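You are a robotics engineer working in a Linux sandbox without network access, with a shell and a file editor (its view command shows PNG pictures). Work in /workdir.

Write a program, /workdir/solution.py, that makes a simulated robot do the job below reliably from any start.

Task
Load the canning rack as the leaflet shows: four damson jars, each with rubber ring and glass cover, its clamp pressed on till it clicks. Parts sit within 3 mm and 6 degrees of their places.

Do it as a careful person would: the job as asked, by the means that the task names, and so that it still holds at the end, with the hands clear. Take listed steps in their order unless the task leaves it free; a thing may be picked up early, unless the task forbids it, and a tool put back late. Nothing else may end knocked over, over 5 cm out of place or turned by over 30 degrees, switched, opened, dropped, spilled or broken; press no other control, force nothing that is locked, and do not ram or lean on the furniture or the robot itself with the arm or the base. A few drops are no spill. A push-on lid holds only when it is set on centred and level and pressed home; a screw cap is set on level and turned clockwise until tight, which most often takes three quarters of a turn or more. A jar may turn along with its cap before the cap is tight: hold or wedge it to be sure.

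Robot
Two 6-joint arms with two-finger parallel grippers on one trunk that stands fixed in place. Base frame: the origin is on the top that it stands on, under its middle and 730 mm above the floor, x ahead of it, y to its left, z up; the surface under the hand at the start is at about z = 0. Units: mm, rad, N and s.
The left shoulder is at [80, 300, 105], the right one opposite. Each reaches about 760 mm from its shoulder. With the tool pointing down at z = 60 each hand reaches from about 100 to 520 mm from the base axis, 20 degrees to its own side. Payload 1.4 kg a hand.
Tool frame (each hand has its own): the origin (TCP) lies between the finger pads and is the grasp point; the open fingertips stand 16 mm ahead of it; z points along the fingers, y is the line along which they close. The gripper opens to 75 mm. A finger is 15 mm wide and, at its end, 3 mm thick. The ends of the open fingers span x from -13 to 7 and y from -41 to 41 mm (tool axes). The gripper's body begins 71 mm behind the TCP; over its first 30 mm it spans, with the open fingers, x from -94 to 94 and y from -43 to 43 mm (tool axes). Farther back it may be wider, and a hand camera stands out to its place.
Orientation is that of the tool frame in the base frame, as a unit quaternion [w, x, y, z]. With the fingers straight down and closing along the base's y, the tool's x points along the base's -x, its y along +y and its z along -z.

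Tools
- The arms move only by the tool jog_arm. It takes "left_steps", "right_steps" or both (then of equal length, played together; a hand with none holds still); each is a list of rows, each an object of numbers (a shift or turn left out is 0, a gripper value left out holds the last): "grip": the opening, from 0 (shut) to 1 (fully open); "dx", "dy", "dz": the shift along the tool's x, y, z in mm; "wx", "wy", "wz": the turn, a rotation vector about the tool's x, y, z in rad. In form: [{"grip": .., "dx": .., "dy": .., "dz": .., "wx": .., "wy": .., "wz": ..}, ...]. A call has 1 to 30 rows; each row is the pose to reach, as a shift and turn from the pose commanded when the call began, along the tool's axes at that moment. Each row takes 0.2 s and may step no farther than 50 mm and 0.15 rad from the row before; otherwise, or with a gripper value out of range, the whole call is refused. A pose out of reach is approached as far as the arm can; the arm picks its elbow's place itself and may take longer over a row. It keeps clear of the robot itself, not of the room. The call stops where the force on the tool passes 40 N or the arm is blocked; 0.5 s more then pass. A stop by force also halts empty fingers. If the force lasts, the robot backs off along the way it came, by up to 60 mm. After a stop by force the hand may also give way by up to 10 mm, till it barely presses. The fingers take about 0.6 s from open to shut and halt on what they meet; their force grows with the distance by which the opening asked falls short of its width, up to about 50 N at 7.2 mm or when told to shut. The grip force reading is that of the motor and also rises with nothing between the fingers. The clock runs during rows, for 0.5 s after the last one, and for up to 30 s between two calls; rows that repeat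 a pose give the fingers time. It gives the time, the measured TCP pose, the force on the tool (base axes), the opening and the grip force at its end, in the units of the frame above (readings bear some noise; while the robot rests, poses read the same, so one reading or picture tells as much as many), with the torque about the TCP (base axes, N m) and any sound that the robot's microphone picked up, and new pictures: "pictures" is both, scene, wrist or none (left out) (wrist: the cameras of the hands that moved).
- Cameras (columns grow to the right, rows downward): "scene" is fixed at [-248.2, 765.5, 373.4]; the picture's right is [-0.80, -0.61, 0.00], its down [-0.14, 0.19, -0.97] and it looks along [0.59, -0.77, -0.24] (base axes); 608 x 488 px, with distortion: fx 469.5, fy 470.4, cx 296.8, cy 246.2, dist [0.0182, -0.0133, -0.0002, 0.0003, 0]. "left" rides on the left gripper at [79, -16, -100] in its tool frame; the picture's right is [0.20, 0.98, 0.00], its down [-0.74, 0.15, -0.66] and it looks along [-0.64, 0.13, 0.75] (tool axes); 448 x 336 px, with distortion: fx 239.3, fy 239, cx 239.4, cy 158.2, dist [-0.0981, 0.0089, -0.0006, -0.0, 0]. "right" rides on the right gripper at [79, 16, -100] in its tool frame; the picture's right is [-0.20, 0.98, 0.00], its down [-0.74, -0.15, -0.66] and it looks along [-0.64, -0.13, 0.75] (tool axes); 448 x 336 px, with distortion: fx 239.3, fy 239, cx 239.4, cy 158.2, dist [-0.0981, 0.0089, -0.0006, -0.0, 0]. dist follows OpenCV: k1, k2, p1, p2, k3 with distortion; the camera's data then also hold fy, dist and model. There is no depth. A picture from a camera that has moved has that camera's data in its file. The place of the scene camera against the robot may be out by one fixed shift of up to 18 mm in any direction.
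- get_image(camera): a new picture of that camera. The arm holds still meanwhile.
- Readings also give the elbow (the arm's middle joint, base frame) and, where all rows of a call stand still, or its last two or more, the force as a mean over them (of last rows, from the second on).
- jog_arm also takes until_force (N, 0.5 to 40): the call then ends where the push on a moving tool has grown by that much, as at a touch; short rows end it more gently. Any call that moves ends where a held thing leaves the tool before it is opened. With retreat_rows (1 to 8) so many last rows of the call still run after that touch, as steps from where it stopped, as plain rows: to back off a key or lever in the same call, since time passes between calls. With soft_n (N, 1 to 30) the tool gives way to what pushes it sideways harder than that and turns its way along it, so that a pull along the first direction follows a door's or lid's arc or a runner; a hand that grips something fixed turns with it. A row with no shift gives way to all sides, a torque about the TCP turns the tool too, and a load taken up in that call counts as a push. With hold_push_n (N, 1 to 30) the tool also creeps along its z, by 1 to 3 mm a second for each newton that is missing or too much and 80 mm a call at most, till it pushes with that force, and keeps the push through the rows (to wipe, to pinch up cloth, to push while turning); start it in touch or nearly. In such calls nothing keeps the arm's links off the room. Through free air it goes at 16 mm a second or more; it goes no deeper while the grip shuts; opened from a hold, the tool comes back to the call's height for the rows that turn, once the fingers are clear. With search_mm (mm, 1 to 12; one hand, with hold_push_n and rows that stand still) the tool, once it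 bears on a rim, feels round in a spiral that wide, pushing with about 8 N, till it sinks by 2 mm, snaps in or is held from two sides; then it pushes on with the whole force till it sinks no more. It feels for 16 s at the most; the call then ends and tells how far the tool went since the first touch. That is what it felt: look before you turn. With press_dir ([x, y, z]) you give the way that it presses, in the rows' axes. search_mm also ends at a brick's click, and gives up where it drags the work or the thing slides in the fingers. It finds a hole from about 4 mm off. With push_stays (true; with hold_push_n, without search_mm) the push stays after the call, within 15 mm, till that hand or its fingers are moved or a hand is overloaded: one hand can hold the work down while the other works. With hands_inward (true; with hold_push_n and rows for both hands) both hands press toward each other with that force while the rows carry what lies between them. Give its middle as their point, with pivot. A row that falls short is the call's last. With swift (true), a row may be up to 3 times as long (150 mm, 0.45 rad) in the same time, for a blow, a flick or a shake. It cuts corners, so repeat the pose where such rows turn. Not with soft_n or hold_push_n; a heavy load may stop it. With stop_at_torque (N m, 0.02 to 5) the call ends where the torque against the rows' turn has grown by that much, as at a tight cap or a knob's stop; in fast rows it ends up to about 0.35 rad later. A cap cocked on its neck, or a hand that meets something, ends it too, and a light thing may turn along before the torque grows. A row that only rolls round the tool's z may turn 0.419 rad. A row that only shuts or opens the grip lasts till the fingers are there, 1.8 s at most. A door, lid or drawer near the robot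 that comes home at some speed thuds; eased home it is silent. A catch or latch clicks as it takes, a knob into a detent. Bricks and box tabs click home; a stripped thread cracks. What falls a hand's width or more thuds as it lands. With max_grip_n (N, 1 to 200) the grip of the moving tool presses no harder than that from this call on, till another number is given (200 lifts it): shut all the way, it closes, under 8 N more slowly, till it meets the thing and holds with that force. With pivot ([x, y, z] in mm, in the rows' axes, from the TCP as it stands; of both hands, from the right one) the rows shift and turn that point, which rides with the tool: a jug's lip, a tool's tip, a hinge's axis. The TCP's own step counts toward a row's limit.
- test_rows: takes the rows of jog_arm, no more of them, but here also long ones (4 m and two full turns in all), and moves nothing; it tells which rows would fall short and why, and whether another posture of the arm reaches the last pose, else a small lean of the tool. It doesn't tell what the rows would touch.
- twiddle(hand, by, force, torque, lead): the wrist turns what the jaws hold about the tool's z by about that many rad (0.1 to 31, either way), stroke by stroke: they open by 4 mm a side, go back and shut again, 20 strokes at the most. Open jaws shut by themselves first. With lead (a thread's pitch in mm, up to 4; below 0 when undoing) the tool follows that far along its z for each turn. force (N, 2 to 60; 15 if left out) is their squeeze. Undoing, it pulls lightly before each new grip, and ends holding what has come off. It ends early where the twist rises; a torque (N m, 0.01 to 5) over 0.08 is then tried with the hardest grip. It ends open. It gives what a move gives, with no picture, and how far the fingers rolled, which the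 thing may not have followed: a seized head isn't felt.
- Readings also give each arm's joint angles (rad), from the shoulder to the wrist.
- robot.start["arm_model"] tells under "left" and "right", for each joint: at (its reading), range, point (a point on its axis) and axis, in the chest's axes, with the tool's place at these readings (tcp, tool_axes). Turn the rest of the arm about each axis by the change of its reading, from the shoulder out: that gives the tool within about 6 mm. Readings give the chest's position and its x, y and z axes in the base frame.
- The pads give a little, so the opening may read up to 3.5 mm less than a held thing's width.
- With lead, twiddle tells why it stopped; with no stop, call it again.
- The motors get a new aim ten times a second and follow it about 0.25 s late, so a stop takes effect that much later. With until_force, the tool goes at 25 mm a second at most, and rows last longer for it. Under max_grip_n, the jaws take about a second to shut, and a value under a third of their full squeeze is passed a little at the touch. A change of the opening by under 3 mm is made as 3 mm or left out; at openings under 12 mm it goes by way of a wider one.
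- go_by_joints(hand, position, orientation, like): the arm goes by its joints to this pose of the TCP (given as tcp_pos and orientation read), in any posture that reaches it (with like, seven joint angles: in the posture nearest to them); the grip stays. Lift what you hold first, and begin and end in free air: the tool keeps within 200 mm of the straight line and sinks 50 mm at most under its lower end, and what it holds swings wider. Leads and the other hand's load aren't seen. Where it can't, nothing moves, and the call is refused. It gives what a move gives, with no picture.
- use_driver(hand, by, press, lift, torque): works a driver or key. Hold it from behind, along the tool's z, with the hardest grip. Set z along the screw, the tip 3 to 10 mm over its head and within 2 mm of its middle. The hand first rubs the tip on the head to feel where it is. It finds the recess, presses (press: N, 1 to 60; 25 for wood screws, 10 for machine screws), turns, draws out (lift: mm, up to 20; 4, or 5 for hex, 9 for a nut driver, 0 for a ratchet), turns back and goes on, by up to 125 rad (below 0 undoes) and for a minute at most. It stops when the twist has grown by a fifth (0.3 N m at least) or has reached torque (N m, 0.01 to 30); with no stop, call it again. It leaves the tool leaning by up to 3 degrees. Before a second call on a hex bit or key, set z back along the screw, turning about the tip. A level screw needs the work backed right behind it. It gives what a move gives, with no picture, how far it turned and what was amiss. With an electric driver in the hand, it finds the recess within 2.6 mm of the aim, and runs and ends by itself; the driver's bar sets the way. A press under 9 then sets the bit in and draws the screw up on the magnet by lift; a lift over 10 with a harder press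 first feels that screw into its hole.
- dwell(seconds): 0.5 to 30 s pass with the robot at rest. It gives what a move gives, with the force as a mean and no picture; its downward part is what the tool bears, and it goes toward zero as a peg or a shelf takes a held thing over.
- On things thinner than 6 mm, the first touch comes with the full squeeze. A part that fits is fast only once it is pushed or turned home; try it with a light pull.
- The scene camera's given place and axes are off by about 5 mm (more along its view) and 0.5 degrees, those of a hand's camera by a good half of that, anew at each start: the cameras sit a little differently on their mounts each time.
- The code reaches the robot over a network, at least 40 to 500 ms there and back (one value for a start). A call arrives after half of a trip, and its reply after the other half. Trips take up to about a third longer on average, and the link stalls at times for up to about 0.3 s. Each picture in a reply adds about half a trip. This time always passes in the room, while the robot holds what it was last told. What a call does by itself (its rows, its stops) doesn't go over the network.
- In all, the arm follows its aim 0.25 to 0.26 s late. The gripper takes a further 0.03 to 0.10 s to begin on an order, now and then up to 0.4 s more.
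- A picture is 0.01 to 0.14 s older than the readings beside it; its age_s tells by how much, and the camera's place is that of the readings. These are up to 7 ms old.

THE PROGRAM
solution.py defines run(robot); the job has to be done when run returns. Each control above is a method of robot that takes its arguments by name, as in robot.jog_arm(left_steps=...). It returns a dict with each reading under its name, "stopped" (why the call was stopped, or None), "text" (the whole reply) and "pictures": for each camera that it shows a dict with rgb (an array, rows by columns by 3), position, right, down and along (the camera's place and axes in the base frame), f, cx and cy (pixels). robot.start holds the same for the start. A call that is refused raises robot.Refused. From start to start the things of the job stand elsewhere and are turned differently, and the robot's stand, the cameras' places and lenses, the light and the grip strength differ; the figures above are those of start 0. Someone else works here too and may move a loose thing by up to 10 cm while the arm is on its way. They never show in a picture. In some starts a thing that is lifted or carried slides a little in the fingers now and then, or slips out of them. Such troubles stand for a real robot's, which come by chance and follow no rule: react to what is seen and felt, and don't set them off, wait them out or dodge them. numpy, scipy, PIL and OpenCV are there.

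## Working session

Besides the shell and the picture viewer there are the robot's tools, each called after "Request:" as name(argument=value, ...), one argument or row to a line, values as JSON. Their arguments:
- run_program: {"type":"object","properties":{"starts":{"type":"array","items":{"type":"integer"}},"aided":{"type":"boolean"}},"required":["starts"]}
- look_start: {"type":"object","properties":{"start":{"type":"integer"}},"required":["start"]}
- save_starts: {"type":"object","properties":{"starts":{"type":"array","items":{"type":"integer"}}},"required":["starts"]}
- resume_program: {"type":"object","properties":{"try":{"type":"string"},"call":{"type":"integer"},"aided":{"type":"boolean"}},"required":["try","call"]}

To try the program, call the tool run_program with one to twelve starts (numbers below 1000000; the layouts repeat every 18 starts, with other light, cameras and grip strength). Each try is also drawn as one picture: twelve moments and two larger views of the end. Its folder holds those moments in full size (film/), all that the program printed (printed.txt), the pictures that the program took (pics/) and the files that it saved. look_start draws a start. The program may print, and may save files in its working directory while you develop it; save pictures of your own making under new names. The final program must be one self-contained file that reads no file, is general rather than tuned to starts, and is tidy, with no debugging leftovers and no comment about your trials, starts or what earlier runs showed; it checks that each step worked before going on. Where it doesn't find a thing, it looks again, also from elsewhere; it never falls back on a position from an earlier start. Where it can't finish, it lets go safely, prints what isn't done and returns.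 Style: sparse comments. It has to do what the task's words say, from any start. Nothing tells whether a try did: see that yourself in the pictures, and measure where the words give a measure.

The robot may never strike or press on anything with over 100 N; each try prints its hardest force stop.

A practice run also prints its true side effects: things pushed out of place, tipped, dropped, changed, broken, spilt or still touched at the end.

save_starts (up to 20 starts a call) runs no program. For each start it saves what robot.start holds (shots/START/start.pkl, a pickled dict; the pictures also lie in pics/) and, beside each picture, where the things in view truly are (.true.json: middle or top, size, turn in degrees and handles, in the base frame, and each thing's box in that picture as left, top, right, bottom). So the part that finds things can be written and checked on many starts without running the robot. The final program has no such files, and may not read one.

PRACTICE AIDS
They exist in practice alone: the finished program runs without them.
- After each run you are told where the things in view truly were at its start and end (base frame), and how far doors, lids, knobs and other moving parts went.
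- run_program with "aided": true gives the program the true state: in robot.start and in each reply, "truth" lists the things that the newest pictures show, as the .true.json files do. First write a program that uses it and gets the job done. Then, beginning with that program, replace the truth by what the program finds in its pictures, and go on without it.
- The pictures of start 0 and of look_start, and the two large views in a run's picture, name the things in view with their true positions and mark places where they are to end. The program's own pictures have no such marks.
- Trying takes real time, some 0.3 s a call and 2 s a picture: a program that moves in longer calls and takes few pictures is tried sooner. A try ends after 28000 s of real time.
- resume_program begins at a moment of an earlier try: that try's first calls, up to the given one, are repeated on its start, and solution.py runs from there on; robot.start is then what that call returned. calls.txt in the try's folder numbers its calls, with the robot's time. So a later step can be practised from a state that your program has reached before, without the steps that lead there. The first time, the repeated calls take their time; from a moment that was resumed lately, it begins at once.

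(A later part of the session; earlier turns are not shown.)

View /workdir/v/a.png

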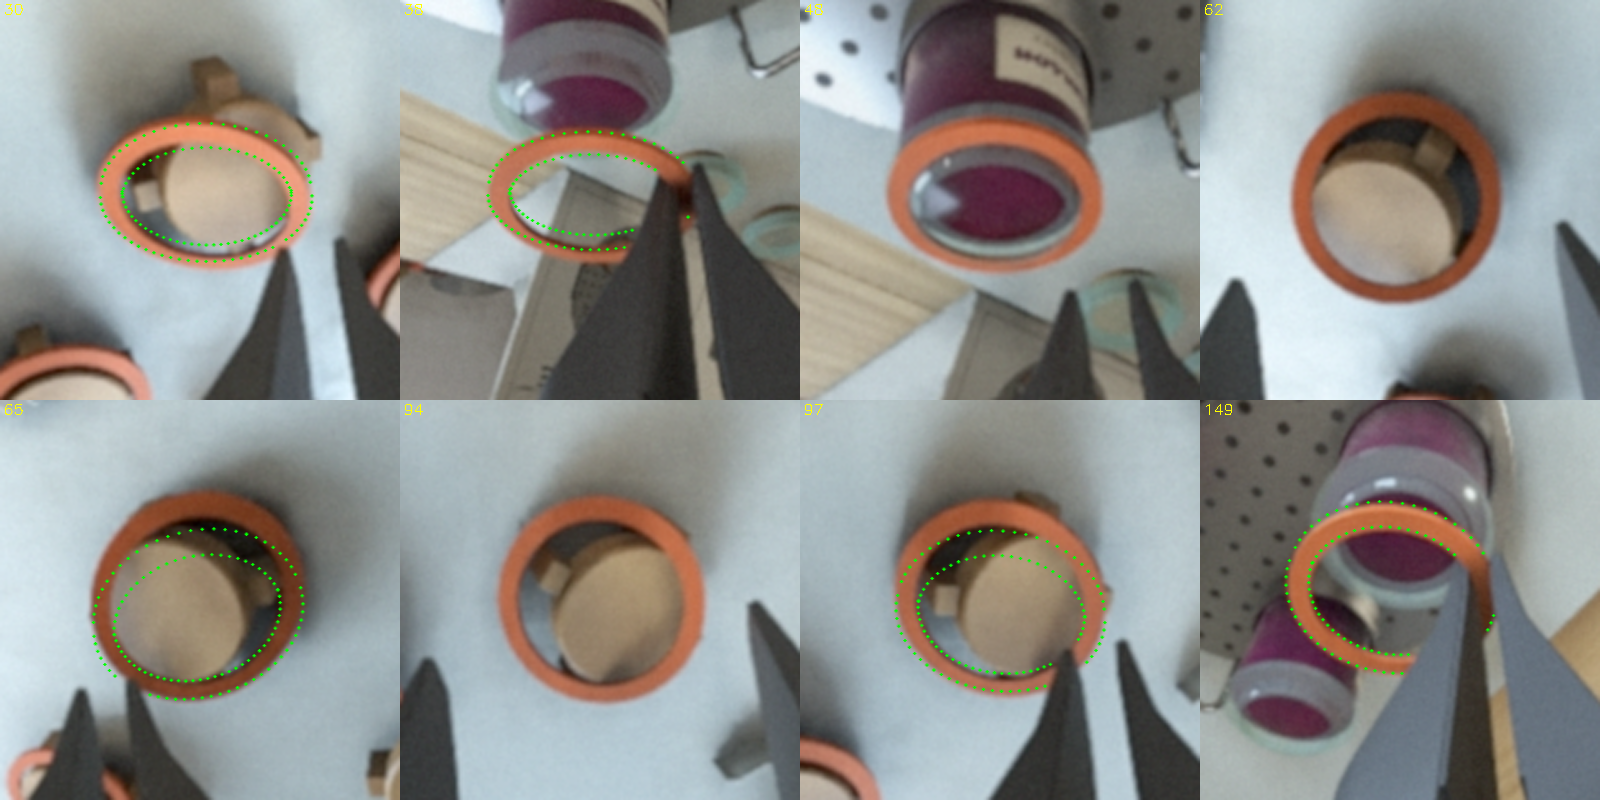

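```bash
cd /workdir && wc -l src/*.py && cat src/a_kin.py src/b_arm.py
```

```text
  181 src/a_kin.py
  209 src/b_arm.py
  203 src/c_view.py
  149 src/d_rack.py
  130 src/e_room.py
  180 src/f_things.py
  126 src/g_bench.py
   75 src/h_plan.py
  199 src/i_hands.py
 1452 total
"""Loads the canning rack: four jars, then their rings, covers and clamps."""
import re
from copy import copy
from itertools import combinations, product

import cv2
import numpy as np
from scipy import ndimage
from scipy.optimize import least_squares
from scipy.spatial.transform import Rotation

UP = np.array([0., 0., 1.])
DOWN = np.diag([-1., 1., -1.])


class Trouble(Exception):
    """A step did not work out."""


class Missing(Trouble):
    """A part is not where it was thought to be."""


# ---------------------------------------------------------------- geometry

def norm(v):
    return np.linalg.norm(v, axis=-1)


def unit(v):
    v = np.asarray(v, float)
    return v / np.maximum(norm(v), 1e-9)[..., None]


def turn(vec):
    vec = np.asarray(vec, float)
    return Rotation.from_rotvec(vec.reshape(-1, 3)).as_matrix().reshape(vec.shape + (3,))


def turn_vec(R):
    return Rotation.from_matrix(R.reshape(-1, 3, 3)).as_rotvec().reshape(R.shape[:-1])


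def about(axis, angle):
    angle = np.asarray(angle, float)
    i, j = (axis + 1) % 3, (axis + 2) % 3
    R = np.zeros(angle.shape + (3, 3))
    R[..., axis, axis] = 1
    R[..., i, i] = R[..., j, j] = np.cos(angle)
    R[..., j, i] = np.sin(angle)
    R[..., i, j] = -R[..., j, i]
    return R


def frame(p=(0, 0, 0), R=np.eye(3)):
    p, R = np.asarray(p, float), np.asarray(R, float)
    T = np.zeros(np.broadcast_shapes(p.shape[:-1], R.shape[:-2]) + (4, 4))
    T[..., :3, :3], T[..., :3, 3], T[..., 3, 3] = R, p, 1
    return T


def pos(T):
    return T[..., :3, 3]


def rot(T):
    return T[..., :3, :3]


def inv(T):
    R = rot(T).swapaxes(-1, -2)
    return frame(-(R @ pos(T)[..., None])[..., 0], R)


def apply(T, points):
    """Points (n, 3) carried by one frame or a stack of frames."""
    return np.asarray(points, float) @ rot(T).swapaxes(-1, -2) + pos(T)[..., None, :]


def shifted(T, by):
    return frame(pos(T) + by, rot(T))


def blend(A, B, u):
    u = np.asarray(u, float)[..., None]
    return frame(pos(A) + u * (pos(B) - pos(A)), turn(u * turn_vec(rot(B) @ rot(A).T)) @ rot(A))


def angle_between(a, b):
    return np.degrees(np.arccos(np.clip(np.sum(unit(a) * unit(b), -1), -1, 1)))


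def aligning(a, b):
    """The smallest rotation that takes direction a to direction b."""
    return turn(unit(np.cross(a, b)) * np.radians(angle_between(a, b))[..., None])


def wrap(angle, period=2 * np.pi):
    return (angle + period / 2) % period - period / 2


def circle(radius, z=0., n=48):
    t = np.arange(n) * 2 * np.pi / n
    return np.c_[radius * np.cos(t), radius * np.sin(t), np.full(n, float(z))]


def tool_axes(yaw, pitch=0., roll=0.):
    """Fingers leaning by pitch towards the heading yaw, then rolled (degrees)."""
    return about(2, np.radians(yaw)) @ about(1, -np.radians(pitch)) @ DOWN @ about(2, np.radians(roll))


# -------------------------------------------------------------- kinematics
# Six right-handed joint angles, all zero with the upper arm up and the tool down.

UPPER_ARM = np.array([0., 0., 264.])
FOREARM = np.array([245., 0., 60.])
WRIST = np.array([0., 0., -74.])
HAND = np.array([-44., 0., -166.3])
JOINT_LOW = np.array([-2.45, -1.45, -1.48, -3.0, -1.46, -2.0])
JOINT_HIGH = np.array([2.45, 1.95, 1.42, -.075, 1.46, 2.0])


def links(base, a):
    """Places of shoulder, elbow, wrist pitch joint and wrist centre, and the tool's frame."""
    R = rot(base) @ about(2, a[..., 0])
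    shoulder = pos(base) + 20 * R[..., 0]
    elbow = shoulder + R @ about(1, a[..., 1]) @ UPPER_ARM
    pitch = elbow + R @ about(1, a[..., 1] + a[..., 2]) @ FOREARM
    R = R @ about(1, a[..., 1] + a[..., 2] + a[..., 3])
    centre = pitch + R @ WRIST
    ahead = R[..., 0]
    R = R @ about(0, a[..., 4]) @ about(2, a[..., 5])
    return shoulder, elbow, pitch, centre, ahead, frame(centre + R @ HAND, R @ DOWN)


def forward(base, a):
    return links(base, a)[-1]


def inverse(base, T):
    """Joint angles for tool frames; NaN where they are out of reach."""
    T = inv(base) @ T
    M = rot(T) @ DOWN
    w = pos(T) - M @ HAND
    swing = np.arctan2(w[..., 1], w[..., 0])
    N = about(2, -swing) @ M
    pitch = np.arctan2(N[..., 0, 2], N[..., 2, 2])
    x = norm(w[..., :2]) - 20 - WRIST[2] * np.sin(pitch)
    z = w[..., 2] - WRIST[2] * np.cos(pitch)
    upper, fore, d = norm(UPPER_ARM), norm(FOREARM), np.hypot(x, z)
    with np.errstate(invalid='ignore'):
        lean = np.arctan2(x, z) - np.arccos((upper ** 2 + d ** 2 - fore ** 2) / (2 * upper * d))
    dip = np.arctan2(FOREARM[2], FOREARM[0]) - np.arctan2(z - upper * np.cos(lean), x - upper * np.sin(lean))
    return np.stack([swing, lean, dip - lean, pitch - dip, -np.arcsin(np.clip(N[..., 1, 2], -1, 1)),
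                     np.arctan2(N[..., 1, 0], N[..., 1, 1])], -1)


def joint_lines(base, a):
    shoulder, elbow, pitch, centre, ahead, T = links(base, a)
    side = (rot(base) @ about(2, a[..., 0]))[..., 1]
    zero = np.zeros_like(side)
    return (np.stack([zero + pos(base), shoulder, elbow, pitch, centre, centre], -2),
            np.stack([zero + base[:3, 2], side, side, side, ahead, -rot(T)[..., 2]], -2), T)


def jacobian(base, a, point):
    points, axes, _ = joint_lines(base, a)
    return np.cross(axes, point - points).T


def gravity_torque(base, a, load=0.):
    """Rough weight torque on each joint (N m), with a load in kg."""
    points, axes, T = joint_lines(base, a)
    p = [points[..., i, :] for i in range(6)]
    masses = [(1, 1.47, (p[1] + p[2]) / 2), (2, .98, (p[2] + p[3]) / 2), (3, .47, .3 * p[3] + .7 * p[4]),
              (4, .4, p[4] + rot(T) @ [0, 0, 20.]), (5, .7, p[4] + rot(T) @ [-10, 0, 80.]), (5, load, pos(T))]
    total = 0
    for last, mass, at in masses:
        arm = np.cross(at[..., None, :] - points, [0, 0, -9.81e-3 * mass])
        total = total + np.sum(arm * axes, -1) * (np.arange(6) <= last)
    return total


# ------------------------------------------------------------------- an arm

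FRICTION_LAG = np.radians([.3, .95, .85, .9, .7, .75])
GEAR_PLAY = np.radians([.17, 0, 0, .06, .1, .13])
SAG = np.radians([0, .03, .01, .3, .6, 3.])
SERVO_STIFFNESS = np.array([80., 80., 80., 10., 10., 10.])
OPENING = 75.


class Arm:
    """One arm. Poses and angles here are the true ones, as far as the calibration tells."""

    def __init__(self, robot, side):
        self.robot, self.side = robot, side
        self.sign = 1 if side == 'left' else -1
        self.base = self.nominal_base = frame([60., 300. * self.sign, 105.])
        self.offsets = np.zeros(6)
        s = self.sign
        axes = np.array([[.204 * s, .979, 0], [-.739, .154 * s, -.656], [-.643, .133 * s, .754]]).T
        self.nominal_mount = frame([78.8, -16.3 * s, -100.2], Rotation.from_matrix(axes).as_matrix())
        self.mount = self.nominal_mount
        self.parked = np.radians([50. * s, -26, 6, -30, 0, 0])
        self.barred = np.zeros((0, 6))
        self.load = 0.
        self.play = np.zeros(6)
        self.read = None
        self.sounds, self.stop = '', None
        self.take(robot.start)
        self.first = self.read.copy()
        self.command = self.read.copy()
        self.doubt = 1.

    def take(self, reply):
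        key = self.side + '_'
        q, s = reply[key + 'joint angles'], self.sign
        a = np.array([-s * q[0], q[1], q[3] - np.pi / 2, q[4] - np.pi / 2, s * (q[5] - np.pi / 2), s * q[6]])
        p = pos(forward(self.nominal_base, a))
        J = jacobian(self.nominal_base, a, p)
        a += J.T @ np.linalg.solve(J @ J.T + 300. ** 2 * np.eye(3), reply[key + 'tcp_pos'] - p)
        if self.read is not None:
            self.play = np.clip(self.play - (a - self.read), -GEAR_PLAY, GEAR_PLAY)
        self.read = a
        self.gap = reply[key + 'finger_gap']
        self.force = np.array(reply[key + 'force'], float)
        self.sounds += ' '.join(re.findall(r'.*(?:sound|heard|click|thud).*', reply['text']))

    def bend(self, a):
        return SAG * gravity_torque(self.base, a, self.load)

    @property
    def uncorrected(self):
        return self.read + self.play + self.bend(self.read)

    @property
    def angles(self):
        return self.uncorrected + self.offsets

    @property
    def pose(self):
        return forward(self.base, self.angles)

    def to_read(self, a):
        return a - self.offsets - self.bend(a - self.offsets)

    def room(self, a):
        """How far (rad) the nearest joint is from its end; negative out of range."""
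        r = a - self.offsets
        return np.nan_to_num(np.minimum(r - JOINT_LOW, JOINT_HIGH - r).min(-1), nan=-1.)

    def solve(self, T):
        return inverse(self.base, T)

    def line(self, start, goal):
        n = 2 + int(max(norm(pos(goal) - pos(start)) / 6, norm(turn_vec(rot(goal) @ rot(start).T)) / .04))
        return self.solve(blend(start, goal, np.linspace(0, 1, n)))

    def send(self, commands, grip=None, **options):
        """Play joint commands as rows; tells whether all of them ran."""
        commands = np.clip(np.atleast_2d(commands), JOINT_LOW - .03, JOINT_HIGH + .03)
        chain = [self.command]
        for c in commands:
            step = inv(forward(self.base, chain[-1])) @ forward(self.base, c)
            n = 1 + int(max(norm(pos(step)) / 46, norm(turn_vec(rot(step))) / .14))
            chain += list(np.linspace(chain[-1], c, n + 1)[1:])
        for first in range(1, len(chain), 30):
            part = np.array(chain[first:first + 30])
            steps = inv(forward(self.base, self.command)) @ forward(self.base, part)
            rows = [dict(zip(('dx', 'dy', 'dz', 'wx', 'wy', 'wz'), row))
                    for row in np.c_[pos(steps), turn_vec(rot(steps))].tolist()]
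            if grip is not None:
                rows[0]['grip'] = float(np.clip(grip / OPENING, 0, 1))
            reply = self.robot.jog_arm(**{self.side + '_steps': rows}, **options)
            self.take(reply)
            self.stop = reply['stopped']
            if self.stop or 'out of reach' in reply['text']:
                if "robot's body" in reply['text']:
                    self.barred = np.r_[self.barred, [self.angles + .17 * unit(part[-1] - self.read)]]
                way = np.linspace(np.r_[[self.command], part[:-1]], part, 12).reshape(-1, 6)
                here = pos(forward(self.base, self.read))
                self.command = way[np.argmin(norm(pos(forward(self.base, way)) - here))]
                if not self.stop or 'the measured one' in self.stop or norm(pos(forward(self.base, self.command)) - here) > 20:
                    self.command = self.read.copy()
                self.doubt = 1.
                return False
            self.command = part[-1]
        return True

    def drive(self, targets, hold=1, touching=False, **options):
        """Follow joint readings, leading each joint by its friction."""
        at, lead, run = self.read.copy(), np.zeros(6), np.zeros(6)
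        start, commands = at.copy(), []
        for target in targets:
            move = target - at
            going = np.abs(move) > 1e-3
            run = np.where(going, np.where(move * run > 0, run, 0) + move, run)
            lead = np.where(going, np.sign(move), lead)
            at = np.where(going, target, at)
            commands.append(at + lead * FRICTION_LAG)
        done = self.send(commands + commands[-1:] * hold, **options)
        if done and not touching:
            miss = self.read - at
            sliding = (np.abs(run) > .015) | ((lead != 0) & (np.abs(self.read - start) > .002) & (miss * lead > 0))
            stuck = (lead != 0) & (miss * lead < 0)
            self.command = self.command + np.where(sliding | stuck, max(self.doubt, .6) * miss, 0)
            self.doubt *= .7
        return done

    def follow(self, path, speed=35., **options):
        """Along true joint angles, easing in and out; speed in mm a row."""
        path = np.r_[[self.angles], path]
        T = forward(self.base, path)
        spin = norm(turn_vec(rot(T[1:]) @ rot(T[:-1]).swapaxes(-1, -2)))
        swing = np.abs(np.diff(path, axis=0)).max(1)
        along = np.r_[0, np.cumsum(np.maximum(norm(np.diff(pos(T), axis=0)), 280 * np.maximum(spin, swing)) + 1e-6)]
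        n = int(along[-1] / speed) + 1
        weights = np.r_[.5, np.ones(n - 1), .5, .2] if n > 1 else np.array([.7, .3])
        marks = np.cumsum(weights) / weights.sum() * along[-1]
        targets = np.stack([np.interp(marks, along, path[:, j]) for j in range(6)], 1)
        targets = self.to_read(targets)
        targets[-1] += GEAR_PLAY * np.sign(targets[-1] - targets[max(len(targets) - 3, 0)])
        return self.drive(targets, **options)

    def straight(self, goal, speed=20., **options):
        path = self.line(self.pose, goal)[1:]
        if np.any(self.room(path) < -.06):
            raise Trouble('out of reach')
        return self.follow(path, speed, **options)

    def settle(self, goal, point=(0, 0, 0), across=.8, height=1.5, tilt=1.2, tries=9):
        """Nudge the joints until a point of the tool is where the goal has it."""
        target = apply(goal, [point])[0]
        whole = self.solve(goal)
        for k in range(tries):
            T = self.pose
            error = target - apply(T, [point])[0]
            off = np.degrees(norm(turn_vec(rot(goal) @ rot(T).T)))
            if norm(error[:2]) < across and abs(error[2]) < height and off < tilt + .15 * k:
                return True
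            if (off > tilt + .15 * k or norm(error) > 6) and not np.isnan(whole).any():
                move = whole - self.angles
                move *= np.abs(move) > np.radians([.12, .15, .2, .3, .3, .4])
            else:
                J = jacobian(self.base, self.angles, target)
                move, best = None, np.inf
                scale = np.array([1, 1, across / height])
                for n in (1, 2, 3):
                    for joints in map(list, combinations(range(5), n)):
                        d = np.linalg.lstsq(J[:, joints] * scale[:, None], error * scale, rcond=None)[0]
                        jitter = .003 * norm(J[:, joints].T * scale)
                        cost = (norm((J[:, joints] @ d - error) * scale) ** 2 + jitter @ jitter
                                + 3000 * np.sum((d - np.nan_to_num(whole - self.angles)[joints]) ** 2)
                                - 3000 * np.sum(np.nan_to_num(whole - self.angles)[joints] ** 2))
                        if cost < best:
                            move, best = np.zeros(6), cost
                            move[joints] = d
            self.nudge(move)
        return False

    def nudge(self, move, **options):
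        slack = np.where(np.abs(move) > 1e-3, self.play + GEAR_PLAY * np.sign(move), 0)
        return self.drive([self.read + move + slack], **options)

    def above(self, goal, rise):
        """The pose from which the shoulder alone lowers the tool by about rise onto the goal."""
        a = self.solve(goal)
        if np.isnan(a).any():
            raise Trouble('out of reach')
        a[1] -= rise / max(norm(jacobian(self.base, a, pos(goal))[:, 1]), 150)
        return forward(self.base, a)

    def sink(self, depth, **options):
        """Down by the shoulder alone, which keeps the other joints' friction out of it."""
        lever = max(norm(jacobian(self.base, self.angles, pos(self.pose))[:, 1]), 150)
        steps = np.linspace(0, depth / lever, 2 + int(abs(depth) / 4))[1:]
        return self.drive(self.read + np.outer(steps, np.eye(6)[1]), **options)

    def grip(self, gap, squeeze=200):
        reply = self.robot.jog_arm(**{self.side + '_steps': [{'grip': float(np.clip(gap / OPENING, 0, 1))}] * 3},
                                   max_grip_n=squeeze)
        self.take(reply)
        return self.gap

    def look(self):
        reply = self.robot.get_image(camera=self.side)
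        if self.side + '_joint angles' in reply:
            self.take(reply)
        return View(reply['pictures'][self.side], self)
```

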